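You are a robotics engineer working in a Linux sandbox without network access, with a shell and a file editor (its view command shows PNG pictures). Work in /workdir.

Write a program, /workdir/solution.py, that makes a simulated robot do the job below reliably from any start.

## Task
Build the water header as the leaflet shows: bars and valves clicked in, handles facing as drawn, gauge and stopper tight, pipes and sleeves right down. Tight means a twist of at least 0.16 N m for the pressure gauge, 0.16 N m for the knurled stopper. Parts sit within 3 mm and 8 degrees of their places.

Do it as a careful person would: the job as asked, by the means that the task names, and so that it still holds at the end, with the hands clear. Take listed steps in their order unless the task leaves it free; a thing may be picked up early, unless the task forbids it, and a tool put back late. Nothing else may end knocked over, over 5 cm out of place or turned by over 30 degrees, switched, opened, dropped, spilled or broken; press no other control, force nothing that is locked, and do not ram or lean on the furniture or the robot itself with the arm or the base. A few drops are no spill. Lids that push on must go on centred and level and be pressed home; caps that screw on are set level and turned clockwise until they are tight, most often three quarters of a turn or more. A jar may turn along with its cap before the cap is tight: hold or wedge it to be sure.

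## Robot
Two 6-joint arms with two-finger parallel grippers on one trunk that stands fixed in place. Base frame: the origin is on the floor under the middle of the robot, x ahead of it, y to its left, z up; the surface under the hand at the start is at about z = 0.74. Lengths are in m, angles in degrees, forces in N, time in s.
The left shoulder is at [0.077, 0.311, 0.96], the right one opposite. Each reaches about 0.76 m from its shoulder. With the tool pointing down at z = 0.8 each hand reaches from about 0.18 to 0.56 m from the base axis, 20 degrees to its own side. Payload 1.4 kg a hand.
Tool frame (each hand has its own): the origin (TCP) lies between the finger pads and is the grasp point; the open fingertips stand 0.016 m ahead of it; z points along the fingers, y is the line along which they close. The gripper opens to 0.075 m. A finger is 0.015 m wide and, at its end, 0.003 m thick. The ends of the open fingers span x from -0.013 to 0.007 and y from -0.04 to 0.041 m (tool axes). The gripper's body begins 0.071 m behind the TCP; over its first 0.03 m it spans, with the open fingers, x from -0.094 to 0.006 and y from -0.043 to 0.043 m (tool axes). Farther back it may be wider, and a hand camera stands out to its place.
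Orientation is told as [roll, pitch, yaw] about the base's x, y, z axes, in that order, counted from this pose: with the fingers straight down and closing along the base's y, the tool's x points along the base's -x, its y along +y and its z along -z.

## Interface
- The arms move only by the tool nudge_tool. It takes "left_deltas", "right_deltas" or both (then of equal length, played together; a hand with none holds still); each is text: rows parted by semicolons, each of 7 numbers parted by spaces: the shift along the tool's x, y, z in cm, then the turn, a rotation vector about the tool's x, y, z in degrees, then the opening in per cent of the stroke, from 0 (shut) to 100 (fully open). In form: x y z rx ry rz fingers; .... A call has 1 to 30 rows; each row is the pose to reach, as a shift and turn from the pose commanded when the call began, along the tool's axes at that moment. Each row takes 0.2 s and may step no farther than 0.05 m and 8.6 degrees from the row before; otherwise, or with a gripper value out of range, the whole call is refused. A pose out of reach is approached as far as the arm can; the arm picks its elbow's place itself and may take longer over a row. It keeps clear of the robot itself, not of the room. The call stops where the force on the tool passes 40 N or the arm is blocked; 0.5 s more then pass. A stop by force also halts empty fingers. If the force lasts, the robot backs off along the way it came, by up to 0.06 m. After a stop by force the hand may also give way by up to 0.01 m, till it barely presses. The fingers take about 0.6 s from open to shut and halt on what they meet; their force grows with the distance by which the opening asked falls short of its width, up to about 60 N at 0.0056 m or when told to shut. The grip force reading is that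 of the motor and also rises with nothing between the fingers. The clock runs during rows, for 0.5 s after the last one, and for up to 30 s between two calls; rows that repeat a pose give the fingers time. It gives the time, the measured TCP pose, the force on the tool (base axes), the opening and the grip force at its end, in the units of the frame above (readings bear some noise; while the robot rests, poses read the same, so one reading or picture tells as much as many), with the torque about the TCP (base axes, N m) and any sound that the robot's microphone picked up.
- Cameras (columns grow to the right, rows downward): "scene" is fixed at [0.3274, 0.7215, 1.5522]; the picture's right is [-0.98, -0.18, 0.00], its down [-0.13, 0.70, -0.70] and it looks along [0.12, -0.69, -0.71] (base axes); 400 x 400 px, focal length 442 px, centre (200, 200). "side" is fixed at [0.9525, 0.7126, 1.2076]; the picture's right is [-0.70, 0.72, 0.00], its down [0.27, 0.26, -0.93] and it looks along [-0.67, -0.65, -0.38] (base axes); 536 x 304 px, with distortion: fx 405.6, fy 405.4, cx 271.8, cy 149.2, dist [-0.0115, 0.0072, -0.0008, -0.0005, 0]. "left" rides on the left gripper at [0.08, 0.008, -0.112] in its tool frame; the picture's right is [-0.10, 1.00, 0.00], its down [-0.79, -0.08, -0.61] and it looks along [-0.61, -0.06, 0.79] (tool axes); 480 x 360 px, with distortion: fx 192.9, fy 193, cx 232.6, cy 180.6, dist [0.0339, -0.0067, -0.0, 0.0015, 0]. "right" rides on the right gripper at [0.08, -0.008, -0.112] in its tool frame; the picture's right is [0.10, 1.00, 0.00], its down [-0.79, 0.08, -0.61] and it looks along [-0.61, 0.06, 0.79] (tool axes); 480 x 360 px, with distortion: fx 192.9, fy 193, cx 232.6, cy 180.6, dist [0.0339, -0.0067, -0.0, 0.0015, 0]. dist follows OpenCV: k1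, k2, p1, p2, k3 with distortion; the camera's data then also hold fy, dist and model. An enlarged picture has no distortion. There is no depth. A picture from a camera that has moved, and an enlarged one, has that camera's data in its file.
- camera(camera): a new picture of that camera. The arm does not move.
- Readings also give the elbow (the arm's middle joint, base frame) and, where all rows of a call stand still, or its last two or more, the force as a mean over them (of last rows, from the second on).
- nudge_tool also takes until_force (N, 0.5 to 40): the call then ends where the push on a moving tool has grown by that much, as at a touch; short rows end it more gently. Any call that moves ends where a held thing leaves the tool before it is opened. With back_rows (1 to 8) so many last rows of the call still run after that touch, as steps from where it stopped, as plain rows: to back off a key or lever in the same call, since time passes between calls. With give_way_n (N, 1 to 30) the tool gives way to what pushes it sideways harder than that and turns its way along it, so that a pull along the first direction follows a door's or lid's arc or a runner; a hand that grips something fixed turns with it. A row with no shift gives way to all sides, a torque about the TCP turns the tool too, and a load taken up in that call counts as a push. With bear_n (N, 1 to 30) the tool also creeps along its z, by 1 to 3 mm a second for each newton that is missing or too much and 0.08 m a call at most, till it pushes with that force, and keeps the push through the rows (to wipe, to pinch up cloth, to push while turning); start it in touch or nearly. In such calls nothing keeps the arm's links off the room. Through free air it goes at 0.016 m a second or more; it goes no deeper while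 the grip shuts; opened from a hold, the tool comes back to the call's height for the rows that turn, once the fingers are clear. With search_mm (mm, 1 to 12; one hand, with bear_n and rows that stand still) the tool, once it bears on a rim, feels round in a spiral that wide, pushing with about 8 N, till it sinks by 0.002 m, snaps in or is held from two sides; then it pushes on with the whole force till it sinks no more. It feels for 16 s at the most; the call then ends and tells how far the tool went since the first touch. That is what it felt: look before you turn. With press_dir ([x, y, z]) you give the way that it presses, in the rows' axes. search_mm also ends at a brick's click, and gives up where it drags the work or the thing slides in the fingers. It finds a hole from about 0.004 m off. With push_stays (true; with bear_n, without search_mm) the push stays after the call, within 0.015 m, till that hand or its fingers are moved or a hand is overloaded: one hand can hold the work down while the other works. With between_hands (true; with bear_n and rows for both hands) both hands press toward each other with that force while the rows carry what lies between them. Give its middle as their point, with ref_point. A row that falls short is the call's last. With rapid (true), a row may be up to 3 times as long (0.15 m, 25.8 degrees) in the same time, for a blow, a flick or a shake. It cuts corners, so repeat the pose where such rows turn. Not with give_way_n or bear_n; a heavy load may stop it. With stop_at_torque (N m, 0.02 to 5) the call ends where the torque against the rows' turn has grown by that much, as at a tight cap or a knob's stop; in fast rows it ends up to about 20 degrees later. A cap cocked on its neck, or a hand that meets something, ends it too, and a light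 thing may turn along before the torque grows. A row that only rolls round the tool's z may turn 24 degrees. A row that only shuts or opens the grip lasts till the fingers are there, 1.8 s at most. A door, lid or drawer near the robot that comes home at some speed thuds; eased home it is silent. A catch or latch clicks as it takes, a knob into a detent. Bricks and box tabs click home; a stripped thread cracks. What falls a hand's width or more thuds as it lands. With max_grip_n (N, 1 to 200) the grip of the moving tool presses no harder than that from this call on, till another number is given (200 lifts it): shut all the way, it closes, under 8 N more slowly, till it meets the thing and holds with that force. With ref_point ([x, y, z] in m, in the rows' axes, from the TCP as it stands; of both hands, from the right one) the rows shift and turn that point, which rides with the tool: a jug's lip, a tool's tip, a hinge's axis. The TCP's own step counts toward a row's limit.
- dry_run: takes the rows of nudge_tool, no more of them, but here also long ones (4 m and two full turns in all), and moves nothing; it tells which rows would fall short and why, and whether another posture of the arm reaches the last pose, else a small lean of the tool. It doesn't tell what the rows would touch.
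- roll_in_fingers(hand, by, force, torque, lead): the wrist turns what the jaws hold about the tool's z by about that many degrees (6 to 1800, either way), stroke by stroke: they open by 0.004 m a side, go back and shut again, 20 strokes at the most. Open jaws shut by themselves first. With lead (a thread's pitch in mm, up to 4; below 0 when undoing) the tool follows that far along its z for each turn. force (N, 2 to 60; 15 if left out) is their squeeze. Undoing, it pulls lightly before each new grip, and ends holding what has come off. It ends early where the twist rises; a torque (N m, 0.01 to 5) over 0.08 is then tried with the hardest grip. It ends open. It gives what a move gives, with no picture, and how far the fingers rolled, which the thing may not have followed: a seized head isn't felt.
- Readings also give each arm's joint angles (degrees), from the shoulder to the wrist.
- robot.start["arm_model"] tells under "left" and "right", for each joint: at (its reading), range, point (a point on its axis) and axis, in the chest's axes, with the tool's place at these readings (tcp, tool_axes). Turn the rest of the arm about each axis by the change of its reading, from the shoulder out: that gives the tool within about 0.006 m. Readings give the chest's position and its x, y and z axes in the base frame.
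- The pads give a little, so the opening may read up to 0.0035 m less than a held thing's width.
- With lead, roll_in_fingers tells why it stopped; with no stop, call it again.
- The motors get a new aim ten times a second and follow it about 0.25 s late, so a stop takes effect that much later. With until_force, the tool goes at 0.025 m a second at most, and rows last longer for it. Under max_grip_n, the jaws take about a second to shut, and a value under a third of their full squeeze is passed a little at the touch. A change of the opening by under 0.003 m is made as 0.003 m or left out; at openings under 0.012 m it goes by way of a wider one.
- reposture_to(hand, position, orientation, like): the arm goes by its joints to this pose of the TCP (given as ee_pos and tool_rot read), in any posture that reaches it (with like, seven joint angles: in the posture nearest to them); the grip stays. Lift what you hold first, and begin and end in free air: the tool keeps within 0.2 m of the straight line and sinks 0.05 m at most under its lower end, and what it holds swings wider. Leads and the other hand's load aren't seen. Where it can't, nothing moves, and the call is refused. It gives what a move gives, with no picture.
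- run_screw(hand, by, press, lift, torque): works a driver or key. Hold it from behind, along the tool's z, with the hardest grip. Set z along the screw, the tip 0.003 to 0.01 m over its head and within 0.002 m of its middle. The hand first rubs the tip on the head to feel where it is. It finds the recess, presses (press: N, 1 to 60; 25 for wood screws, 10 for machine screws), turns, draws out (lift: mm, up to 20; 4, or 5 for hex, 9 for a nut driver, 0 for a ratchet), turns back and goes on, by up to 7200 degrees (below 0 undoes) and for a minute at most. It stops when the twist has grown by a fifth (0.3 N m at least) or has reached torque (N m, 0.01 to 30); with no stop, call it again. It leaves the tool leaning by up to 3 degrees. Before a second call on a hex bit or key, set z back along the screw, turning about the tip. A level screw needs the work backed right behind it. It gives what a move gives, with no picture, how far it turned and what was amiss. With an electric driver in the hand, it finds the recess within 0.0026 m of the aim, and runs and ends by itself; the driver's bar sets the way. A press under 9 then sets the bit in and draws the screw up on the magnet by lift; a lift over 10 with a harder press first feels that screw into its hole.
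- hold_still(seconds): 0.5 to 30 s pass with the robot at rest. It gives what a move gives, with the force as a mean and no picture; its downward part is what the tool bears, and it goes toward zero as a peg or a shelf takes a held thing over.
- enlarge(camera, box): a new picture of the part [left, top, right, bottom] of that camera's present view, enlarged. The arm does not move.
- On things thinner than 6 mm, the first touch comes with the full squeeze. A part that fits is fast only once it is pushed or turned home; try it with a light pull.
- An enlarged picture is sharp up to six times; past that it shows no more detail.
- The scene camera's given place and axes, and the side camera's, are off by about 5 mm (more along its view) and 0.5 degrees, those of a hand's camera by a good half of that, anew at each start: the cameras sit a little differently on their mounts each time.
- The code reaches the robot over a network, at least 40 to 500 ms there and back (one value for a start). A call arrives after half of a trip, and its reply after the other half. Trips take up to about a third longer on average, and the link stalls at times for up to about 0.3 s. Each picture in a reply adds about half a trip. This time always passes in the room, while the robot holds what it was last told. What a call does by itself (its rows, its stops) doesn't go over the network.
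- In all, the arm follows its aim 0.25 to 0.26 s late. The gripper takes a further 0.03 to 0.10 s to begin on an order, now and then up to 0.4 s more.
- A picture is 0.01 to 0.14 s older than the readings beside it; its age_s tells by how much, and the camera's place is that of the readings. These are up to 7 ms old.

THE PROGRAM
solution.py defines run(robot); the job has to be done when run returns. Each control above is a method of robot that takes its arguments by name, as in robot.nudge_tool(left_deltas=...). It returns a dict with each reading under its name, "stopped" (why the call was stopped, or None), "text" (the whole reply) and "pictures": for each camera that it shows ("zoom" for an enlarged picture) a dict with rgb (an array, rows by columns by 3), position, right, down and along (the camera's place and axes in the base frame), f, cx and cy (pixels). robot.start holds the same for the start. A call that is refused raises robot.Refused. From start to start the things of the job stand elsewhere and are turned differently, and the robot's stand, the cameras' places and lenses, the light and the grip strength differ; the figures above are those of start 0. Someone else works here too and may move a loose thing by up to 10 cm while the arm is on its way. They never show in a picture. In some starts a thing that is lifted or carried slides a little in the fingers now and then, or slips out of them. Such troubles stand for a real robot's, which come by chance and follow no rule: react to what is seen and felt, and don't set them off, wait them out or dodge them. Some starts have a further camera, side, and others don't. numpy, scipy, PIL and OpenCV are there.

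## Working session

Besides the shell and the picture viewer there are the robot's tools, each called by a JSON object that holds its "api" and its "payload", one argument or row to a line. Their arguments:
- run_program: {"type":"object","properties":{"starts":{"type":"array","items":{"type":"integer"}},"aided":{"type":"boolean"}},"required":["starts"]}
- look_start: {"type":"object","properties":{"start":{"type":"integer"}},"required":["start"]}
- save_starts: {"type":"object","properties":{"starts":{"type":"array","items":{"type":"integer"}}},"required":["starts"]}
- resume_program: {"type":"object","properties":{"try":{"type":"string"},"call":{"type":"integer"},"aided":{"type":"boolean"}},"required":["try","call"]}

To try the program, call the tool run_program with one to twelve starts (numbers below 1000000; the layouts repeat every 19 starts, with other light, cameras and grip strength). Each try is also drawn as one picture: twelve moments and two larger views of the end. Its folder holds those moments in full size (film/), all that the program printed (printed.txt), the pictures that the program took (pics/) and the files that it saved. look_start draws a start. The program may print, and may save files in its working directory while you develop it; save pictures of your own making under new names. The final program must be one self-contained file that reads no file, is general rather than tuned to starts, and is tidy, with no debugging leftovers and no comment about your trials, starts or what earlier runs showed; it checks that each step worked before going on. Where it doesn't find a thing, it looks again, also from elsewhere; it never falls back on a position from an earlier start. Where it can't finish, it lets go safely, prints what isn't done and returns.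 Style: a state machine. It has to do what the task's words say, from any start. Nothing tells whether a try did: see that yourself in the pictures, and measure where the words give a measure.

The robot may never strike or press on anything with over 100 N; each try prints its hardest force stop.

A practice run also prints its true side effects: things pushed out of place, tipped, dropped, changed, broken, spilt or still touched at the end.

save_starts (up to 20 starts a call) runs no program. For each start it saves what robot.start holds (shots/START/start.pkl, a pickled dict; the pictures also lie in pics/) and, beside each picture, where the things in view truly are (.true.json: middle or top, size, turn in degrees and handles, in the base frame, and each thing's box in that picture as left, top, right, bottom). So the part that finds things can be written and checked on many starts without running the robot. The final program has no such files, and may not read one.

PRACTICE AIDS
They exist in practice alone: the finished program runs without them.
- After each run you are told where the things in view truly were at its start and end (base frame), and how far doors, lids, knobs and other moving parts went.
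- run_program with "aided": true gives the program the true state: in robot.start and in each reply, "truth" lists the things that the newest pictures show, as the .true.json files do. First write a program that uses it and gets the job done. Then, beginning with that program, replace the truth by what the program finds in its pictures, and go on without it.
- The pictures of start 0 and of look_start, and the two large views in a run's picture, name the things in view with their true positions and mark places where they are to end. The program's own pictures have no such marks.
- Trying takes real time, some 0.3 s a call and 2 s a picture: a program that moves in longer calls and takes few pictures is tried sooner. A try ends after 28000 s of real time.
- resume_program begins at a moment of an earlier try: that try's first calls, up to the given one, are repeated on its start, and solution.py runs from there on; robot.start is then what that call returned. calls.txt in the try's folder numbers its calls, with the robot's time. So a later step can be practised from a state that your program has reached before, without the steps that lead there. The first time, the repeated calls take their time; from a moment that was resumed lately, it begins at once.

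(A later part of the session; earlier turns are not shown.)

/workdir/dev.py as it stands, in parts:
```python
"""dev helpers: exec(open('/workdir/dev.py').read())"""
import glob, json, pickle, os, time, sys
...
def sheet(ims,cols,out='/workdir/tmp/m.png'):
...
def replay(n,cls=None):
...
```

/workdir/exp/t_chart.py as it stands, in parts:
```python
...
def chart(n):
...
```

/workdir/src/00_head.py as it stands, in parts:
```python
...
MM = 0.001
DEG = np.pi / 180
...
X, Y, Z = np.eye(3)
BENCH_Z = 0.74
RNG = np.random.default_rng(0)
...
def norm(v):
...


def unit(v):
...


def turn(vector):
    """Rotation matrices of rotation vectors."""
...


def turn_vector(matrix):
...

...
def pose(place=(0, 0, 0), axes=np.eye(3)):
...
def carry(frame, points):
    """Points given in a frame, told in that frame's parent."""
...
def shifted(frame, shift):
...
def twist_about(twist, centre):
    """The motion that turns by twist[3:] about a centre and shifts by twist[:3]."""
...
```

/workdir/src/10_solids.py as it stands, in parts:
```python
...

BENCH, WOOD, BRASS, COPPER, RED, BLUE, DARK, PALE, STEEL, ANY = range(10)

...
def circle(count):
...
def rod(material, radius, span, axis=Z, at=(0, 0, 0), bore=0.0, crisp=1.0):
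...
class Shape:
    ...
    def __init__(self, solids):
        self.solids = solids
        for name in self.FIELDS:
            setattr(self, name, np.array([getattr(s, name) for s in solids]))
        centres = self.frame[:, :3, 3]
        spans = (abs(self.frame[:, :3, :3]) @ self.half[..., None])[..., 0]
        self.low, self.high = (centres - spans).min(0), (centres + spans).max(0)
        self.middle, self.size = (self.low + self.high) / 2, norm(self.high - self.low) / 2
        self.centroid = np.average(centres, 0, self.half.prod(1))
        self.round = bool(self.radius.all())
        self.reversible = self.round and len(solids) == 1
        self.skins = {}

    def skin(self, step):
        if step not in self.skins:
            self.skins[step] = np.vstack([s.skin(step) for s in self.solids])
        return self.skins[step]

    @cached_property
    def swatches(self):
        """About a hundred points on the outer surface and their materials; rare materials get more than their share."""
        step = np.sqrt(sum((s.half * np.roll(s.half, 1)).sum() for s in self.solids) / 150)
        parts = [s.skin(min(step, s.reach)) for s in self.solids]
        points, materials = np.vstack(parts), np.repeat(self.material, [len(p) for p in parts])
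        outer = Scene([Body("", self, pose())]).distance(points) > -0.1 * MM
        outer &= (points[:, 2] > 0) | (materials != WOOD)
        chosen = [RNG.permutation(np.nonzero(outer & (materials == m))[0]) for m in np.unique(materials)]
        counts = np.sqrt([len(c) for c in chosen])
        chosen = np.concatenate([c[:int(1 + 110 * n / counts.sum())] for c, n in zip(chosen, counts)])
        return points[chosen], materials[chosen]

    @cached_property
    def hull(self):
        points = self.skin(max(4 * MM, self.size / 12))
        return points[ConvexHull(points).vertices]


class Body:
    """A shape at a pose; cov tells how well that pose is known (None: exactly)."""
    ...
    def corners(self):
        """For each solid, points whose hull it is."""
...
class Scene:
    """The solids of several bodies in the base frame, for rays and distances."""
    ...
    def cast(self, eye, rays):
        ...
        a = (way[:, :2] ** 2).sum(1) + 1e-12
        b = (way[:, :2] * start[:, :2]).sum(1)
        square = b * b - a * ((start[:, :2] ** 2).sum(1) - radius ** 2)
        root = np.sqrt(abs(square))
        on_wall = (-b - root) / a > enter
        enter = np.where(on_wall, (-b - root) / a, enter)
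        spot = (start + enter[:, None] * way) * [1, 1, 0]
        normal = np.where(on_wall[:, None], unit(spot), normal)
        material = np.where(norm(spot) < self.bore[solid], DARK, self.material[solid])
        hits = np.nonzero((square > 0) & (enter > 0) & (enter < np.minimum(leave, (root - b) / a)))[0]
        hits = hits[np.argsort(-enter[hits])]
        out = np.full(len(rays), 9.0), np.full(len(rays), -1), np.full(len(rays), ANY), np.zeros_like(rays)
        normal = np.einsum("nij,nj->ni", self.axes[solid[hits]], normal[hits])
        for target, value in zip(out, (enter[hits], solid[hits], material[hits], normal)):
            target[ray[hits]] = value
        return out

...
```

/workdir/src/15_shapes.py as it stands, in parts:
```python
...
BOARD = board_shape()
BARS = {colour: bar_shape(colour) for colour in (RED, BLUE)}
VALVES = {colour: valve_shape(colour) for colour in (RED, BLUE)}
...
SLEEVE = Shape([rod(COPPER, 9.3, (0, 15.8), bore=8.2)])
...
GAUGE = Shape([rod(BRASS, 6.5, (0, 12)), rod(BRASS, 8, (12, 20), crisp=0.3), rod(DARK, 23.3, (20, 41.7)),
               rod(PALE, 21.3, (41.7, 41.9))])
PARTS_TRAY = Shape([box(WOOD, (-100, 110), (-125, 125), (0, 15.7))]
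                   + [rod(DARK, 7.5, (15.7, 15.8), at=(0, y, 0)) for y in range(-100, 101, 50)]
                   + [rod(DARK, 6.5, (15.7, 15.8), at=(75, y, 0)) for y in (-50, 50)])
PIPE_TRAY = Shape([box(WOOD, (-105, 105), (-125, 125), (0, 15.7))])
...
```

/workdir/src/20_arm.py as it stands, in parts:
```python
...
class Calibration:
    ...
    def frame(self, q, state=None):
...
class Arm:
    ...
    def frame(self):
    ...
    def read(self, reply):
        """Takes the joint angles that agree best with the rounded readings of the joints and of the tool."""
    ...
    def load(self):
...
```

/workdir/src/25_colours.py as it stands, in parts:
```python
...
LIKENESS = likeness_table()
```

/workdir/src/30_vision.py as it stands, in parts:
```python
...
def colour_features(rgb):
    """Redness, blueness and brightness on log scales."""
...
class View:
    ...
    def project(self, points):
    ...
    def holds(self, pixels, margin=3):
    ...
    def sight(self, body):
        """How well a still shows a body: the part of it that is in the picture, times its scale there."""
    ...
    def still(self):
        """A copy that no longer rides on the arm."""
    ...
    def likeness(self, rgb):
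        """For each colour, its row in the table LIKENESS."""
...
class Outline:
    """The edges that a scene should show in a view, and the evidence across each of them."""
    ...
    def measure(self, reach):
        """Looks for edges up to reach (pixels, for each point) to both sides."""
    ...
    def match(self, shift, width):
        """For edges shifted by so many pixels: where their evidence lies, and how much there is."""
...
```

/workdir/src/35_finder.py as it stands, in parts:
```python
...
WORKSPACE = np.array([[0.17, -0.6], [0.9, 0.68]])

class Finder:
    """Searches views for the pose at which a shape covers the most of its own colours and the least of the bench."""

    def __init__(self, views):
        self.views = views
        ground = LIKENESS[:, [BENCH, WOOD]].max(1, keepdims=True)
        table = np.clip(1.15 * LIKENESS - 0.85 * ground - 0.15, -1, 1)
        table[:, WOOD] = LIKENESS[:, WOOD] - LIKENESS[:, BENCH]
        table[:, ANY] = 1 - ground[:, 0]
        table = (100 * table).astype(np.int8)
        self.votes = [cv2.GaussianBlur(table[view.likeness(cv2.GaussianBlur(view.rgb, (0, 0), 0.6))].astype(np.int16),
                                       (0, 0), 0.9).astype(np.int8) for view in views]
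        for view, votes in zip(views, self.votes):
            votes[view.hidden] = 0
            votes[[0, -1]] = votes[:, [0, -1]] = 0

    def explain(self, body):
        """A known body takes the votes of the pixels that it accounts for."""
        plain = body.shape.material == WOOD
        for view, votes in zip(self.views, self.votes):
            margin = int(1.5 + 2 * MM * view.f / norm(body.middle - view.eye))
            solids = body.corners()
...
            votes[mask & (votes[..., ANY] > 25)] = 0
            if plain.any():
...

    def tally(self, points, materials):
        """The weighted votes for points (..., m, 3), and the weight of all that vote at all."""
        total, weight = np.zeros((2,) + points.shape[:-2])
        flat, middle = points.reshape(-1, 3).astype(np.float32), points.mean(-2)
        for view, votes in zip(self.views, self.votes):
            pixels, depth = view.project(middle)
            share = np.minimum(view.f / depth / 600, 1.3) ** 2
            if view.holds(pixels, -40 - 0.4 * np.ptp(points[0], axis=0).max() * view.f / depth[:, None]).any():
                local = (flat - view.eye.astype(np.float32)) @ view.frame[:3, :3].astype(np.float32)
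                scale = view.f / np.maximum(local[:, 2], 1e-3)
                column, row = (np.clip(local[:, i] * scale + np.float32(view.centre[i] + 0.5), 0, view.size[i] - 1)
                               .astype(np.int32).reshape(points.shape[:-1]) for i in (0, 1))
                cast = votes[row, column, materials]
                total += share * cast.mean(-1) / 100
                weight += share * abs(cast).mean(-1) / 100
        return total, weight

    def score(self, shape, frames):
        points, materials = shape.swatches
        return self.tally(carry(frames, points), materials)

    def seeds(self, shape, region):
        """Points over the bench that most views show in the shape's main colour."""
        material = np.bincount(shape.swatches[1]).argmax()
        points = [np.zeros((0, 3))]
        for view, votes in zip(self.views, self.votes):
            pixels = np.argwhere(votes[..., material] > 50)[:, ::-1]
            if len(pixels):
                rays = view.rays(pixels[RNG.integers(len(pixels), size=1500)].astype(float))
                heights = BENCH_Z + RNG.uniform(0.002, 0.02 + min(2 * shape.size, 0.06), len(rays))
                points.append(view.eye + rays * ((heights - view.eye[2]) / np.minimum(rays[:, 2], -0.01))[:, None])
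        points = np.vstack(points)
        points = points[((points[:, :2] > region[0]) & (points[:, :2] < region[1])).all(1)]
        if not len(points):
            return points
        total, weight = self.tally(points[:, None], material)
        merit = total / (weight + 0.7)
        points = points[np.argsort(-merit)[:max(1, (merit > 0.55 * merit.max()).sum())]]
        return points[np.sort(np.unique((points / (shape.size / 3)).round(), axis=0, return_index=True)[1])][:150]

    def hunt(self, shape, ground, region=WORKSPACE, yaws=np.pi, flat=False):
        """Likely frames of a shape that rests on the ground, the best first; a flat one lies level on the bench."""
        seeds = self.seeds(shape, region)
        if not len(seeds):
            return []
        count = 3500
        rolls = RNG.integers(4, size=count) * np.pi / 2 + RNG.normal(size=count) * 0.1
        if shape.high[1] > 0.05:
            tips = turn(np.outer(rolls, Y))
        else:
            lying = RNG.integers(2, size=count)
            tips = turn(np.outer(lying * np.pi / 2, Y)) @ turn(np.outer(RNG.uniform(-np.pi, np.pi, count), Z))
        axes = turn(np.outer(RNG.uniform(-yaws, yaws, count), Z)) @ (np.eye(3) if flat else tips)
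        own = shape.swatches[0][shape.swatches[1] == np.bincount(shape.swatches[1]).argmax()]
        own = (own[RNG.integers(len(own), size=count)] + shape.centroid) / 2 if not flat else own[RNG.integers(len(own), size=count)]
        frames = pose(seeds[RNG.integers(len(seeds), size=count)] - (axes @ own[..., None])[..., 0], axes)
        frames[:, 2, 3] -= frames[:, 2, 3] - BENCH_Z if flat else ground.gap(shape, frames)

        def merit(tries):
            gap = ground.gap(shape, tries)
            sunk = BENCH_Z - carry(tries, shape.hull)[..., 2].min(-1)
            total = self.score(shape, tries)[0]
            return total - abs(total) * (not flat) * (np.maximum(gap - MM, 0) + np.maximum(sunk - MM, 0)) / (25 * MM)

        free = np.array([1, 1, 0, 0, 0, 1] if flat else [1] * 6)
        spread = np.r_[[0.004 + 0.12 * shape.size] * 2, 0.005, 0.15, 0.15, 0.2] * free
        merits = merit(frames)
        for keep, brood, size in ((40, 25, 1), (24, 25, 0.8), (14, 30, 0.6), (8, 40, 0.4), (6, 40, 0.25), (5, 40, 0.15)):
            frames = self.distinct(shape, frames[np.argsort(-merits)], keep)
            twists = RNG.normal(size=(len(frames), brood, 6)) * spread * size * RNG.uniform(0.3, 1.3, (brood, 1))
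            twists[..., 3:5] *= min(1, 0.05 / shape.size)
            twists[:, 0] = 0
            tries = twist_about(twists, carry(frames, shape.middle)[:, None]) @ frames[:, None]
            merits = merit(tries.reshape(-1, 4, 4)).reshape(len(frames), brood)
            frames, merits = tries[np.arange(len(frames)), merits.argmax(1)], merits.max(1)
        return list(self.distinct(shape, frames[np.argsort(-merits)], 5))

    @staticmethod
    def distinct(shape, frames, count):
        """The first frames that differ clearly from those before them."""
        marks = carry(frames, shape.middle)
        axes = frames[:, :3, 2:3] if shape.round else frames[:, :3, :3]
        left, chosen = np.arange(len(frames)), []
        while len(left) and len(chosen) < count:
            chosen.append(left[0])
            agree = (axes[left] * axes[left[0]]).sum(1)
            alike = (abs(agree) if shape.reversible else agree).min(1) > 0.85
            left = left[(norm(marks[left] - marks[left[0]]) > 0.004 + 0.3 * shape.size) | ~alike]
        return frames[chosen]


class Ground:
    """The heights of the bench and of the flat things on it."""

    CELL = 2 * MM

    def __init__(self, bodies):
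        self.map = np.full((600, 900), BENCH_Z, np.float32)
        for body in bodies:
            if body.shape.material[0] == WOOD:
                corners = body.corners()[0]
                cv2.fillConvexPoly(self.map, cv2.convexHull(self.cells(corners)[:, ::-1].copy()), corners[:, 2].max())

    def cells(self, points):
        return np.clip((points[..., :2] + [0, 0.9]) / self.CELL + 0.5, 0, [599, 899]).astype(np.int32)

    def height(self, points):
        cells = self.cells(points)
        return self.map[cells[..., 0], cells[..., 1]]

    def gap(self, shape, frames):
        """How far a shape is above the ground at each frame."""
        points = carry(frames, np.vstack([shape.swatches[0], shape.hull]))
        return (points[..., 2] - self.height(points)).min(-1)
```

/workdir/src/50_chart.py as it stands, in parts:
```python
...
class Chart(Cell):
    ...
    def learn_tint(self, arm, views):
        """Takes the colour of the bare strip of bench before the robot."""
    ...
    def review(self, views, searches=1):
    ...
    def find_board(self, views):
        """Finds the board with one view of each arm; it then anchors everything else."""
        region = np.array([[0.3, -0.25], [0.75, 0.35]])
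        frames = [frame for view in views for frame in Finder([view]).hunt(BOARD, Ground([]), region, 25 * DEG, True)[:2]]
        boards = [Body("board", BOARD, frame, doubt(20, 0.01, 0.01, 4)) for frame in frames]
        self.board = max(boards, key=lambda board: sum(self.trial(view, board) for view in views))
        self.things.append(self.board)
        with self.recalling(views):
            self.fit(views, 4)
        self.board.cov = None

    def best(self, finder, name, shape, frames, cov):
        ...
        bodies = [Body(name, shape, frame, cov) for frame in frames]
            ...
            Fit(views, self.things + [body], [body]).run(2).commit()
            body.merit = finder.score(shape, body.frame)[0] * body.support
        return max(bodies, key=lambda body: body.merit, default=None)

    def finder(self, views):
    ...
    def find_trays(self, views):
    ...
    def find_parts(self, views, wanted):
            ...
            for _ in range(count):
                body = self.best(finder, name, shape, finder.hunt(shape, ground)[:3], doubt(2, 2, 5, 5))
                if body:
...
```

```bash
cd /workdir; sed -i 's/finder.score(shape, body.frame)\[0\] \*/finder.score(shape, body.frame[None])[0][0] */' src/50_chart.py; export OMP_NUM_THREADS=1 OPENBLAS_NUM_THREADS=1; python exp/t_chart.py 3 0 1
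```

```text
3 [1. 1. 1. 9.] med 1.3 rot 1.6 | sleeve e1 dz-2 tilt 86/0 sup0.46; sleeve e1 dz-1 tilt 82/0 sup0.50; sleeve e2 dz0 tilt 87/0 sup0.41; sleeve e1 dz0 tilt 89/0 sup0.50; sleeve e1 dz-0 tilt 86/0 sup0.45
0 [1. 1. 1. 8.] med 0.9 rot 1.7 | hot bar e8 dz-9 tilt 179/90 sup0.51; red pipe e1 dz-15 tilt 1/0 sup0.51; red pipe e1 dz-8 tilt 1/0 sup0.48; sleeve e0 dz1 tilt 90/0 sup0.64; sleeve e1 dz-0 tilt 89/0 sup0.50; sleeve e1 dz-1 tilt 86/0 sup0.42; sleeve e0 dz-1 tilt 87/0 sup0.51; sleeve e1 dz-0 tilt 89/0 sup0.45; blue pipe e1 dz-5 tilt 1/0 sup0.72; blue pipe e1 dz-4 tilt 1/0 sup0.70
1 [1. 1. 1. 9.] med 1.0 rot 0.2 | sleeve e24 dz1 tilt 86/90 sup0.26; sleeve e1 dz-2 tilt 89/0 sup0.43; sleeve e1 dz-2 tilt 87/0 sup0.44; sleeve e1 dz-1 tilt 87/0 sup0.41; sleeve e1 dz-0 tilt 12/0 sup0.29; blue valve e220 dz-27 tilt 91/0 sup0.21
```

```bash
cd /workdir; cat >> dev.py <<'E'
def crops(views,things,body,k=4,n=6,size=160):
    out=[]
    for v in sorted(views,key=lambda v:-v.still().sight(body))[:n]:
        v=v.still(); p,d=v.project(body.middle); r=1.25*body.shape.size*v.f/d+3; s=size/(2*r)
        M=np.array([[s,0,size/2-s*p[0]],[0,s,size/2-s*p[1]]]); im=cv2.warpAffine(np.clip(v.rgb[...,::-1],0,255).astype('u1'),M,(size,size),flags=cv2.INTER_CUBIC)
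        B=things+([] if body in things else [body]); o=Outline(v,Scene(B),np.array([b is body for b in B])); o.measure(np.zeros(len(o.points))); sh=o.match(np.zeros(len(o.points)),1.3*o.step+.15*MM*o.scale)[1]
        for q,x in zip(o.pixels@M[:,:2].T+M[:,2],sh): cv2.circle(im,(int(q[0]*16),int(q[1]*16)),12,(0,255,0) if x>.4 else (255,0,255),-1,cv2.LINE_AA,4)
        out.append(np.ascontiguousarray(im[::-1,::-1]))
    while len(out)<n: out.append(np.zeros((size,size,3),'u1'))
    cv2.putText(out[0],'%s %.2f'%(body.name,body.support),(2,10),0,.38,(255,255,255))
    return out
E
cat > tmp/a.py <<'E'
__name__='x'; exec(open('/workdir/exp/t_chart.py').read())
c,S=chart(1); ims=[]
for b in c.things:
    if b.name in('sleeve','gauge','stopper','blue valve'): ims+=crops(S,c.things,b,n=4,size=130)
sheet(ims,8)
E
export OMP_NUM_THREADS=1 OPENBLAS_NUM_THREADS=1; python tmp/a.py
```

```text
1 [2. 1. 1. 9.] med 1.0 rot 0.5 | sleeve e1 dz-1 tilt 87/0 sup0.44; sleeve e1 dz-3 tilt 89/0 sup0.42; sleeve e1 dz-2 tilt 89/0 sup0.48
```

View /workdir/tmp/m.png

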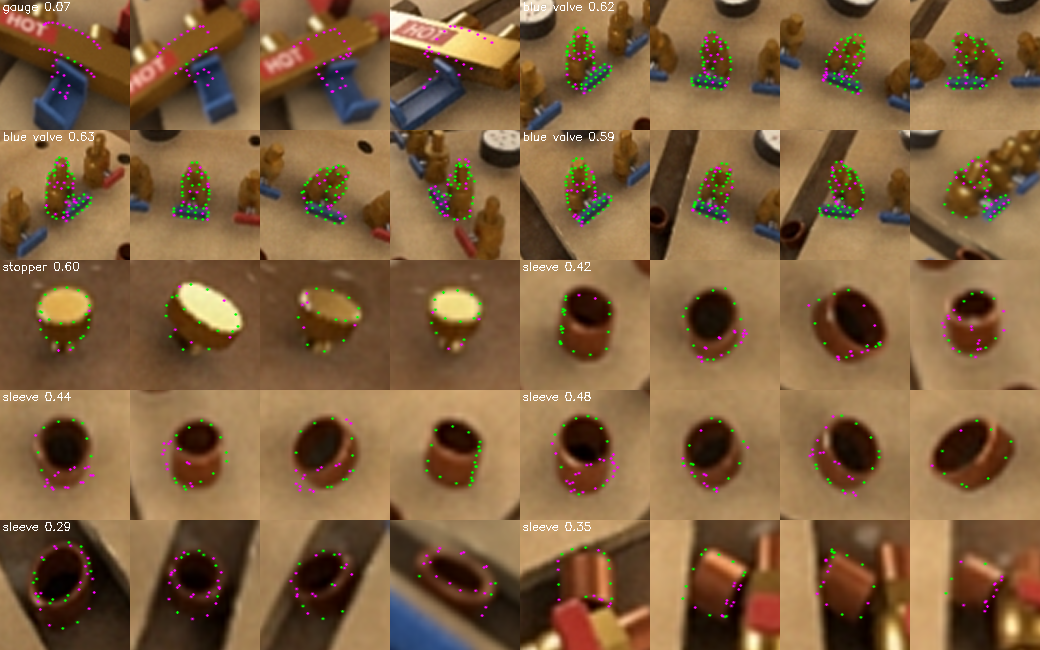

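```bash
cd /workdir; cat > ed.py <<'E'
def sub(f,a,b,n=1):
    f='/workdir/'+f; s=open(f).read(); assert a in s,(f,a); open(f,'w').write(s.replace(a,b) if n==0 else s.replace(a,b,n))
def between(f,a,b,new):
    f='/workdir/'+f; s=open(f).read(); i=s.index(a); j=s.index(b,i+1) if b else len(s); open(f,'w').write(s[:i]+new+s[j:])
E
python - <<'E'
from ed import *
sub('src/10_solids.py','PALE, STEEL, ANY = range(10)','PALE, STEEL, SHADE, ANY = range(11)')
sub('src/10_solids.py','self.bore[solid], DARK,','self.bore[solid], SHADE,')
between('src/10_solids.py','    @cached_property\n    def swatches','    @cached_property\n    def hull','''    @cached_property
    def swatches(self):
        """About a hundred points on the surface, their materials and normals; rare materials get more than their share."""
        step = np.sqrt(sum((s.half * np.roll(s.half, 1)).sum() for s in self.solids) / 60)
        scene = Scene([Body("", self, pose())])
        ways = unit(RNG.normal(size=(24, 3)))
        rows = []
        for way in np.vstack([ways, -ways]):
            eye = self.middle + way
            rays = unit(RNG.uniform(self.low, self.high, (150, 3)) - eye)
            depth, solid, material, normal = scene.cast(eye, rays)
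            rows.append(np.c_[eye + depth[:, None] * rays, normal, material][solid >= 0])
        rows = np.vstack(rows)
        rows = rows[(rows[:, 5] > 0.5) | (rows[:, 6] != WOOD)]
        chosen = [RNG.permutation(np.nonzero(rows[:, 6] == m)[0]) for m in np.unique(rows[:, 6])]
        counts = np.sqrt([len(c) for c in chosen])
        rows = rows[np.concatenate([c[:int(1 + 130 * n / counts.sum())] for c, n in zip(chosen, counts)])]
        return rows[:, :3], rows[:, 6].astype(int), rows[:, 3:6]

''')
sub('src/10_solids.py','''        step = np.sqrt(sum((s.half * np.roll(s.half, 1)).sum() for s in self.solids) / 60)
''','')
sub('src/15_shapes.py','rod(DARK, 7.5,','rod(SHADE, 7.5,'); sub('src/15_shapes.py','rod(DARK, 6.5,','rod(SHADE, 6.5,')
sub('src/25_colours.py','''    table[:, ANY] = 1
''','''    table[:, SHADE] = 1 / (1 + np.exp((cells[:, 2] + 0.8) / 0.12))
    table[:, ANY] = 1
''')
between('src/35_finder.py','class Finder','class Ground','''class Finder:
    """Searches views for the pose at which a shape covers the most of its own colours and the least of the bench."""

    def __init__(self, views):
        self.views = views
        ground = LIKENESS[:, [BENCH, WOOD]].max(1, keepdims=True)
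        table = np.clip(1.15 * LIKENESS - 0.85 * ground - 0.15, -1, 1)
        table[:, WOOD] = LIKENESS[:, WOOD] - LIKENESS[:, BENCH]
        table[:, ANY] = -0.7 * ground[:, 0]
        table = (100 * table).astype(np.int8)
        self.votes = [cv2.GaussianBlur(table[view.likeness(cv2.GaussianBlur(view.rgb, (0, 0), 0.6))].astype(np.int16),
                                       (0, 0), 0.7).astype(np.int8) for view in views]
        for view, votes in zip(views, self.votes):
            votes[view.hidden] = 0
            votes[[0, -1]] = votes[:, [0, -1]] = 0

    def explain(self, body):
        """A known body takes the votes of the pixels that it accounts for."""
        plain = body.shape.material == WOOD
        for view, votes in zip(self.views, self.votes):
            margin = int(1.5 + 1.5 * MM * view.f / norm(body.middle - view.eye))
            solids = body.corners()
            mask = view.mask([s for s, p in zip(solids, plain) if not p], margin)
            votes[mask & (votes[..., ANY] > -55)] = 0
            if plain.any():
                votes[view.mask([solids[0]], 0), WOOD] = -50

    def score(self, frames, swatches):
        """For each frame, the weighted votes for some swatches, and the weight of all that vote at all."""
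        points, materials, normals = swatches
        total, weight = np.zeros((2, len(frames)))
        middle, size = carry(frames, points.mean(0)), np.ptp(points, axis=0).max()
        world = carry(frames, points).astype(np.float32)
        for view, votes in zip(self.views, self.votes):
            pixels, depth = view.project(middle)
            some = np.nonzero(view.holds(pixels, -0.5 * size * view.f / depth[:, None]) & (depth > 0.03))[0]
            local = (world[some] - view.eye.astype(np.float32)) @ view.frame[:3, :3].astype(np.float32)
            scale = np.float32(view.f) / np.maximum(local[..., 2], 1e-3)
            column, row = (np.clip(local[..., i] * scale + np.float32(view.centre[i] + 0.5), 0, view.size[i] - 1)
                           .astype(np.int32) for i in (0, 1))
            facing = np.einsum("ni,nij->nj", unit(view.eye - middle[some]), frames[some, :3, :3]) @ normals.T > 0.1
            cast = votes[row, column, np.where(facing, materials, ANY)]
            share = np.minimum(view.f / depth[some] / 600, 1.3) ** 2 / 100
            total[some] += share * cast.mean(-1)
            weight[some] += share * abs(cast).mean(-1)
        return total, weight

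    def seeds(self, shape, material, region):
        """Points over the bench that most views show in a material's colour."""
        points = [np.zeros((0, 3))]
        for view, votes in zip(self.views, self.votes):
            pixels = np.argwhere(votes[..., material] > 50)[:, ::-1]
            if len(pixels):
                rays = view.rays(pixels[RNG.integers(len(pixels), size=4000)].astype(float))
                heights = BENCH_Z + RNG.uniform(0.002, 0.03 + min(2 * shape.size, 0.06), len(rays))
                points.append(view.eye + rays * ((heights - view.eye[2]) / np.minimum(rays[:, 2], -0.01))[:, None])
        points = np.vstack(points)
        points = points[((points[:, :2] > region[0]) & (points[:, :2] < region[1])).all(1)]
        if not len(points):
            return points
        total, weight = self.score(pose(points), (np.zeros((1, 3)), np.array([material]), Z[None]))
        merit = total / (weight + 0.7)
        points = points[np.argsort(-merit)[:max(1, (merit > 0.55 * merit.max()).sum())]]
        return points[np.sort(np.unique((points / (shape.size / 3)).round(), axis=0, return_index=True)[1])][:150]

    def scatter(self, shape, ground, region, count=3000):
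        """Random frames in which a shape rests on the ground and has a swatch of its main colour at a seed."""
        points, materials, _ = shape.swatches
        main = np.bincount(materials).argmax()
        seeds = self.seeds(shape, main, region)
        if not len(seeds):
            return np.zeros((0, 4, 4))
        own = RNG.choice(points[materials == main], count)
        yaws = RNG.uniform(-1, 1, count) * (25 * DEG if shape.flat else np.pi)
        axes = turn(np.outer(yaws, Z)) @ RNG.choice(shape.postures, count)
        frames = pose(RNG.choice(seeds, count) - (axes @ own[..., None])[..., 0], axes)
        return ground.rested(shape, frames)

    def climb(self, shape, ground, frames, schedule):
        """Improves frames by random steps, and thins them out on the way; the best come first."""
        def merit(tries):
            total = self.score(tries, shape.swatches)[0]
            sunk = BENCH_Z - carry(tries, shape.hull)[..., 2].min(-1)
            fault = np.maximum(ground.gap(shape, tries) - MM, 0) + np.maximum(sunk - MM, 0)
            return total - abs(total) * fault / (25 * MM)

        spread = np.r_[[0.004 + 0.12 * shape.size] * 2, 0.005, [0.15 * min(1, 0.05 / shape.size)] * 2, 0.2]
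        spread[2:5] *= not shape.flat
        merits = merit(frames)
        for keep, size in schedule:
            frames = self.distinct(shape, frames[np.argsort(-merits)], keep)
            twists = RNG.normal(size=(len(frames), 30, 6)) * spread * size * RNG.uniform(0.3, 1.3, (30, 1))
            twists[:, 0] = 0
            tries = twist_about(twists, carry(frames, shape.middle)[:, None]) @ frames[:, None]
            merits = merit(tries.reshape(-1, 4, 4)).reshape(len(frames), -1)
            frames, merits = tries[np.arange(len(frames)), merits.argmax(1)], merits.max(1)
        return frames[np.argsort(-merits)]

    def hunt(self, shape, ground, region=WORKSPACE):
        """Likely frames of a shape that rests on the ground, the best first."""
        frames = self.scatter(shape, ground, region)
        if not len(frames):
            return frames
        frames = self.climb(shape, ground, frames, ((40, 1), (20, 0.8), (10, 0.6), (6, 0.4)))
        if not shape.flat:
            frames = np.concatenate([frames] + [self.variants(shape, ground, frame) for frame in frames[:2]])
        frames = self.climb(shape, ground, frames, ((24, 0.6), (16, 0.4), (12, 0.3), (8, 0.25), (6, 0.15), (6, 0.1)))
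        return self.distinct(shape, frames, 5)

    @staticmethod
    def variants(shape, ground, frame):
        """Other ways in which a shape might lie at the place of a frame."""
        longest = np.argmax(shape.high - shape.low)
        spins = frame[:3, :3] @ turn(np.outer(np.arange(4) * np.pi / 2, np.eye(3)[longest]))
        axes = [spins, turn(np.pi * Z) @ spins]
        if longest != 1:
            axes.append(turn(np.outer(np.arange(8) * np.pi / 4, Z)))
        axes = np.concatenate(axes)
        frames = pose(carry(frame, shape.centroid) - axes @ shape.centroid, axes)
        return np.concatenate([frames, ground.rested(shape, frames)])

    @staticmethod
    def distinct(shape, frames, count):
        """The first frames that differ clearly from those before them."""
        marks = carry(frames, shape.middle)
        axes = frames[:, :3, 2:3] if shape.round else frames[:, :3, :3]
        left, chosen = np.arange(len(frames)), []
        while len(left) and len(chosen) < count:
            chosen.append(left[0])
            agree = (axes[left] * axes[left[0]]).sum(1)
            alike = (abs(agree) if shape.reversible else agree).min(1) > 0.85
            left = left[(norm(marks[left] - marks[left[0]]) > 0.004 + 0.3 * shape.size) | ~alike]
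        return frames[chosen]


''')
s=open('/workdir/src/35_finder.py').read().rstrip('\n')+'''

    def rested(self, shape, frames):
        """The same frames, raised or lowered until a shape touches the ground."""
        return shifted(frames, np.multiply.outer(-self.gap(shape, frames), Z))
'''
s=s.replace('''        points = carry(frames, np.vstack([shape.swatches[0], shape.hull]))
''','''        points = carry(frames, np.vstack([shape.swatches[0][::2], shape.hull]))
''')
open('/workdir/src/35_finder.py','w').write(s)
sub('src/10_solids.py','''        self.skins = {}
''','''        self.flat = (self.high - self.low)[0] > 0.06
        self.skins = {}
''')
sub('src/10_solids.py','''    @cached_property
    def hull(self):''','''    @cached_property
    def postures(self):
        """Turns in which the shape may be found, leaving aside a turn about the vertical."""
        if self.flat:
            return np.eye(3)[None]
        if self.high[1] > 0.05:
            return turn(np.outer(np.arange(4) * np.pi / 2, Y))
        lying = turn(np.pi / 2 * Y) @ turn(np.outer(np.arange(8) * np.pi / 4, Z))
        return np.concatenate([lying, [np.eye(3)] * 7, [turn(np.pi * Y)]])

    @cached_property
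    def hull(self):''')
sub('src/50_chart.py',', region, 25 * DEG, True)',', region)',0)
sub('src/50_chart.py','finder.score(shape, body.frame[None])','finder.score(body.frame[None], shape.swatches)')
sub('src/50_chart.py','finder.hunt(shape, ground)[:3]','finder.hunt(shape, ground)[:4]')
E
cat > T <<'E'
#!/bin/bash
# T script args... : runs the script on two cores, splitting the args
export OMP_NUM_THREADS=1 OPENBLAS_NUM_THREADS=1 OPENCV_FOR_THREADS_NUM=1
s=$1; shift; A=(); B=(); i=0
for x in ${@:-$(seq 0 18)}; do if ((i%2)); then B+=($x); else A+=($x); fi; i=$((i+1)); done
(python $s ${A[@]} 2>&1 > /workdir/tmp/o1.txt) & (python $s ${B[@]} 2>&1 > /workdir/tmp/o2.txt); wait
cat /workdir/tmp/o1.txt /workdir/tmp/o2.txt | sort -s -n -k1,1
E
chmod +x T; ./T exp/t_chart.py 0 1 2 3 4 5
```

```text
0 [ 1.  1.  1. 10.] med 14.1 rot 1.5 | hot bar e4 dz-1 tilt 89/90 sup0.56; sleeve e47 dz-7 tilt 15/0 sup0.19; sleeve e4 dz1 tilt 4/0 sup0.55; sleeve e150 dz-8 tilt 60/0 sup0.00; sleeve e201 dz-10 tilt 88/0 sup0.00; sleeve e248 dz-7 tilt 86/0 sup0.00; blue valve e209 dz-22 tilt 77/0 sup0.34; blue valve e650 dz-22 tilt 92/0 sup0.13; cold bar e24 dz-5 tilt 174/86 sup0.39; red valve e3 dz1 tilt 1/0 sup0.58; blue pipe e4 dz-3 tilt 0/0 sup0.75; blue pipe e3 dz-2 tilt 1/0 sup0.75; blue pipe e931 dz-19 tilt 20/0 sup0.24
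1 [ 2.  1.  1. 12.] med 1.1 rot 0.2 | sleeve e8 dz5 tilt 61/90 sup0.37; sleeve e2 dz1 tilt 12/0 sup0.64; blue valve e264 dz-23 tilt 90/0 sup0.28; cold bar e8 dz-7 tilt 179/90 sup0.48; red valve e524 dz-29 tilt 101/0 sup0.19
2 [ 2.  1.  1. 12.] med 0.7 rot -0.2 | hot bar e975 dz4 tilt 8/0 sup0.09; sleeve e0 dz-0 tilt 7/0 sup0.66; sleeve e0 dz-0 tilt 7/0 sup0.86; sleeve e0 dz-0 tilt 6/0 sup0.84; blue valve e587 dz-3 tilt 61/0 sup0.21; blue valve e697 dz-3 tilt 78/0 sup0.23
3 [ 2.  1.  1. 12.] med 1.7 rot 1.2 | sleeve e328 dz-3 tilt 74/0 sup0.07; sleeve e281 dz-5 tilt 90/0 sup0.11; sleeve e229 dz-2 tilt 23/0 sup0.08; sleeve e155 dz-8 tilt 82/0 sup0.00; sleeve e38 dz-0 tilt 80/0 sup0.06; blue valve e616 dz-5 tilt 12/0 sup0.13
4 [ 1.  1.  1. 11.] med 1.5 rot 1.5 | sleeve e1 dz0 tilt 9/0 sup0.75; sleeve e1 dz-0 tilt 9/0 sup0.76; sleeve e2 dz0 tilt 10/0 sup0.71; sleeve e2 dz-0 tilt 7/0 sup0.64; sleeve e1 dz-0 tilt 7/0 sup0.72; blue valve e521 dz-9 tilt 87/0 sup0.17; blue valve e638 dz-21 tilt 88/0 sup0.18; blue valve e663 dz-17 tilt 94/0 sup0.21; cold bar e1146 dz-7 tilt 89/94 sup0.15; red valve e138 dz-19 tilt 89/0 sup0.37
5 [ 2.  1.  1. 11.] med 0.5 rot 0.8 | blue valve e633 dz3 tilt 24/0 sup0.10
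```

```bash
cd /workdir; cat > tmp/a.py <<'E'
__name__='x'; exec(open('/workdir/exp/t_chart.py').read())
n=int(sys.argv[1]); c,V=replay(n,Chart); S=V['survey']
for a in c.arms: c.learn_tint(a,[v for v in S if v.arm is a])
c.find_board([S[0],S[9]]); c.review([S[i+9*k] for i in (0,1,8,6,3,2,7) for k in (0,1)],2); c.find_trays(S); c.review(S,2)
F=c.finder(S); ims=[]
for i in map(int,sys.argv[2:]):
    v=F.votes[i].astype(float); ims.append(np.clip(S[i].rgb[:260,:,::-1],0,255).astype('u1')[::-1,::-1])
    for ms in((BLUE,BRASS,RED),(SHADE,WOOD,COPPER),(DARK,ANY,PALE)):
        im=np.stack([v[...,m] if m!=ANY else -v[...,m] for m in ms],-1); ims.append(np.clip(im*2.5,0,255).astype('u1')[:260][::-1,::-1])
sheet(ims,4)
print([ (b.name,b.frame[:2,3],b.support) for b in c.things])
for s in(SLEEVE,VALVES[BLUE],GAUGE,BARS[RED],BOARD,PARTS_TRAY): print(np.bincount(s.swatches[1]))
E
python tmp/a.py 4 6 15
```

```text
[('bench', array([0., 0.]), np.float64(0.0)), ('trunk', array([0., 0.]), np.float64(0.0)), ('board', array([0.5 , 0.03]), np.float64(0.7148554987870055)), ('tray', array([0.54, 0.4 ]), np.float64(0.2607203650785056)), ('tray', array([ 0.48, -0.29]), np.float64(0.7224781900084848))]
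[ 0  0  0 80  0  0  0  0  0 51]
[ 0  0 67 27  0 26  0  0 12]
[ 0  0 33  0  0  0 68 31]
[ 0  0 71  0 31  0  0  0 19 10]
[ 0 66  0  0 34 26  0  0  6]
[  0 113   0   0   0   0   0   0   0  18]
```

View /workdir/tmp/m.png

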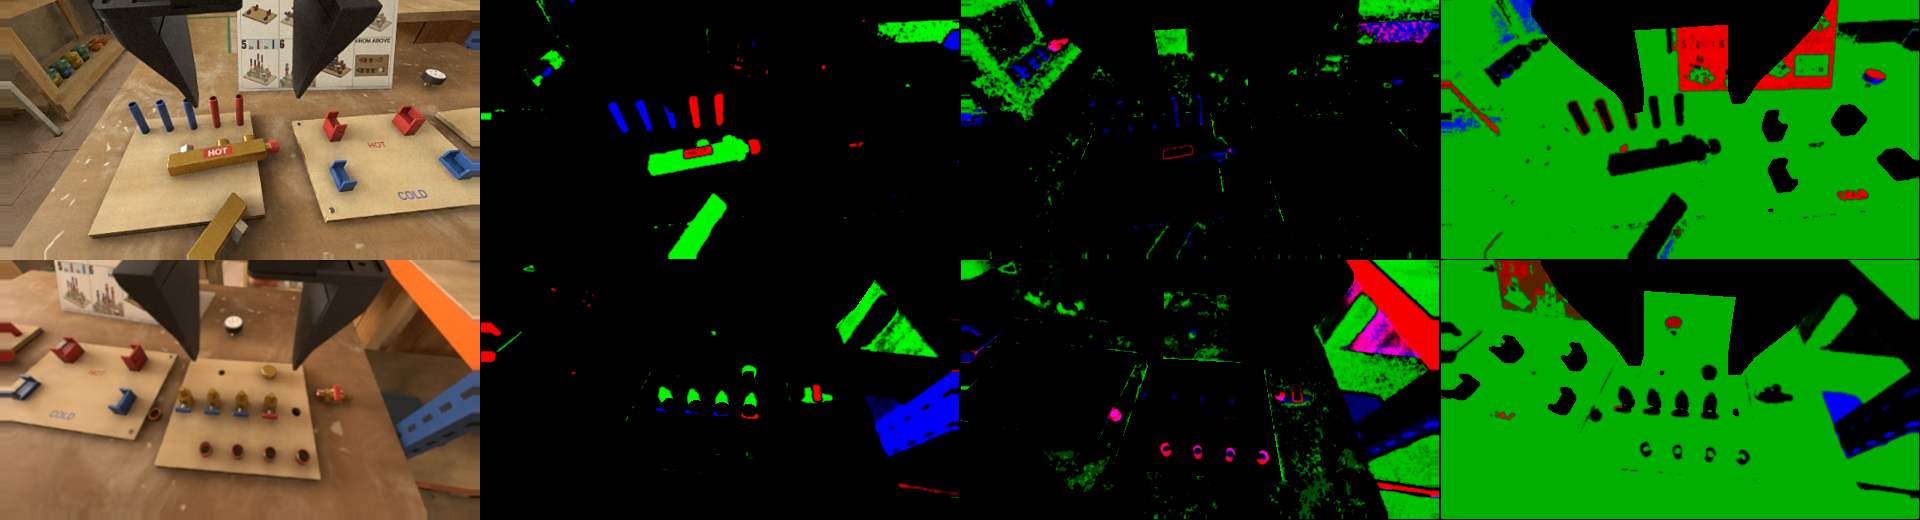

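```bash
cd /workdir; python - <<'E'
from ed import *
sub('src/35_finder.py','''        table[:, WOOD] = LIKENESS[:, WOOD] - LIKENESS[:, BENCH]
''','')
between('src/35_finder.py','''        self.votes = [cv2''','    def score','''        self.votes = []
        for view in views:
            votes = table[view.likeness(cv2.GaussianBlur(view.rgb, (0, 0), 0.6))].astype(np.int16)
            wooden = (votes[..., ANY] < -50) * ~view.hidden * np.float32(1)
            bright = colour_features(view.rgb)[..., 2]
            around = cv2.blur(bright * wooden, (35, 35)) / (cv2.blur(wooden, (35, 35)) + 1e-3)
            votes[..., WOOD] = np.clip(600 * (bright - around), -100, 100) * wooden
            votes[..., BENCH] = -votes[..., WOOD]
            votes = cv2.GaussianBlur(votes, (0, 0), 0.7).astype(np.int8)
            votes[view.hidden] = votes[[0, -1]] = votes[:, [0, -1]] = 0
            self.votes.append(votes)

    def explain(self, body):
        """A known body takes the votes of the pixels that it accounts for."""
        solids = [points for points, kind in zip(body.corners(), body.shape.material) if kind not in (WOOD, SHADE)]
        for view, votes in zip(self.views, self.votes):
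            margin = int(1.5 + 1.5 * MM * view.f / norm(body.middle - view.eye))
            votes[view.mask(solids, margin) & (votes[..., ANY] > -55)] = 0
            if body.shape.flat:
                votes[view.mask(body.corners()[:1], 2), WOOD] = -50

''')
sub('src/10_solids.py','''        rows = rows[(rows[:, 5] > 0.5) | (rows[:, 6] != WOOD)]
''','''        if self.flat:
            half, ring = self.solids[0].half, circle(200)
            rims = [np.c_[ring / abs(ring).max(1)[:, None] * (half + step) + 2 * half * Z, np.tile(np.r_[Z, kind], (200, 1))]
                    for step, kind in ((-9 * MM, WOOD), (12 * MM, BENCH))]
            rows = np.vstack(rims + [rows[np.isin(rows[:, 6], (RED, BLUE))]])
''')
sub('src/35_finder.py','main = np.bincount(materials).argmax()','main = WOOD if shape.flat else np.bincount(materials).argmax()')
sub('src/35_finder.py','''        frames = self.scatter(shape, ground, region)
''','''        frames = self.scatter(shape, ground, region)
        frames = frames[within(carry(frames, shape.middle), region)]
''')
sub('src/35_finder.py','points = points[((points[:, :2] > region[0]) & (points[:, :2] < region[1])).all(1)]','points = points[within(points, region)]')
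sub('src/35_finder.py','''class Finder:''','''def within(points, region):
    return ((points[..., :2] > region[0]) & (points[..., :2] < region[1])).all(-1)


class Finder:''')
E
cat > tmp/a.py <<'E'
__name__='x'; exec(open('/workdir/exp/t_chart.py').read())
ims=[]
for n in map(int,sys.argv[1:]):
    c,V=replay(n,Chart); S=V['survey']
    for a in c.arms: c.learn_tint(a,[v for v in S if v.arm is a])
    c.find_board([S[0],S[9]]); c.review([S[i+9*k] for i in (0,1,8,6,3,2,7) for k in (0,1)],2); c.find_trays(S); c.review(S,2)
    print(n,*['%s %s %.0f sup %.2f'%(b.name,(b.frame[:2,3]*1e3).round(),turn_vector(b.frame[:3,:3])[2]/DEG,b.support) for b in c.things[2:]])
    pickle.dump([(v.rgb.clip(0,255).astype('u1'),v.frame,v.f,v.centre,v.hidden) for v in S],open('/workdir/tmp/cal%d.pkl'%n,'wb'))
E
./T tmp/a.py
```

```text
0 board [505. -20.] -2 sup 0.69 tray [412. 278.] 6 sup 0.22 tray [ 428. -369.] -7 sup 0.00
1 board [503.  34.] -0 sup 0.67 tray [509. 350.] -0 sup 0.31 tray [ 501. -271.] -0 sup 0.60
2 board [502. -15.] 0 sup 0.72 tray [508. 300.] -18 sup 0.52 tray [ 516. -349.] 2 sup 0.80
3 board [503.  30.] -1 sup 0.69 tray [507. 385.] 9 sup 0.58 tray [ 452. -302.] -10 sup 0.94
4 board [501.  30.] -2 sup 0.70 tray [535. 395.] -1 sup 0.25 tray [ 475. -290.] 2 sup 0.72
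5 board [502.  34.] -1 sup 0.75 tray [531. 357.] -14 sup 0.68 tray [ 498. -271.] -1 sup 0.88
6 board [499.  33.] 1 sup 0.74 tray [431. 370.] 10 sup 0.44 tray [ 506. -272.] 1 sup 0.57
7 board [503.  32.] 0 sup 0.67 tray [518. 346.] -1 sup 0.20 tray [ 445. -258.] -6 sup 0.72
8 board [555.  82.] 1 sup 0.65 tray [383. 378.] 13 sup 0.18 tray [ 559. -224.] 1 sup 0.56
9 board [501.  80.] -1 sup 0.63 tray [434. 405.] 25 sup 0.19 tray [ 498. -226.] -0 sup 0.55
10 board [500. -70.] -2 sup 0.72 tray [444. 247.] 12 sup 0.45 tray [ 489. -377.] -2 sup 0.77
11 board [504.  80.] -1 sup 0.67 tray [449. 403.] 5 sup 0.47 tray [ 430. -247.] -19 sup 0.75
12 board [501.  30.] -0 sup 0.70 tray [455. 341.] -16 sup 0.45 tray [ 500. -275.] 0 sup 0.55
13 board [506.  29.] 0 sup 0.74 tray [471. 366.] 9 sup 0.46 tray [ 484. -255.] -1 sup 0.53
14 board [498. -59.] 1 sup 0.78 tray [463. 251.] 7 sup 0.49 tray [ 406. -346.] 1 sup 0.00
15 board [501.  31.] 2 sup 0.59 tray [481. 349.] 5 sup 0.15 tray [ 371. -257.] 3 sup 0.00
16 board [503.  80.] 0 sup 0.65 tray [434. 384.] 23 sup 0.41 tray [ 504. -227.] 0 sup 0.74
17 board [549.  85.] 0 sup 0.67 tray [464. 431.] 8 sup 0.52 tray [ 467. -233.] -1 sup 0.68
18 board [502.  34.] 1 sup 0.70 tray [492. 353.] 4 sup 0.22 tray [ 511. -262.] 1 sup 0.54
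```

```bash
cd /workdir; cat > tmp/b.py <<'E'
exec(open('/workdir/dev.py').read())
ims=[]
for n in map(int,sys.argv[2:]):
    z=float(sys.argv[1]); xs=np.arange(1.0,.12,-.002); ys=np.arange(.78,-.72,-.002); P=np.stack(np.broadcast_arrays(xs[:,None],ys[None],z),-1); st=[]
    for rgb,F,f,ce,hid in pickle.load(open('/workdir/tmp/cal%d.pkl'%n,'rb')):
        L=(P-F[:3,3])@F[:3,:3]; px=(L[...,:2]*f/np.maximum(L[...,2:],1e-3)+ce).astype('f4')
        im=cv2.remap(rgb.astype('f4'),px,None,cv2.INTER_LINEAR); ok=cv2.remap((~hid).astype('u1'),px,None,cv2.INTER_NEAREST)>0
        im[~ok]=np.nan; st.append(im)
    im=np.nan_to_num(np.nanmedian(st,0))[...,::-1].astype('u1').copy()
    for x in np.arange(.2,1,.1): r=int((1-x)/.002); im[r,::6]=255; cv2.putText(im,'%.1f'%x,(0,r),0,.35,(0,255,255))
    for y in np.arange(-.7,.75,.1): r=int((.78-y)/.002); im[::6,r]=255; cv2.putText(im,'%.1f'%y,(r-10,435),0,.35,(0,255,255))
    ims.append(im)
sheet(ims,2)
E
python tmp/b.py .756 4 0 15 8 2>/dev/null
```

```text
(no output)
```

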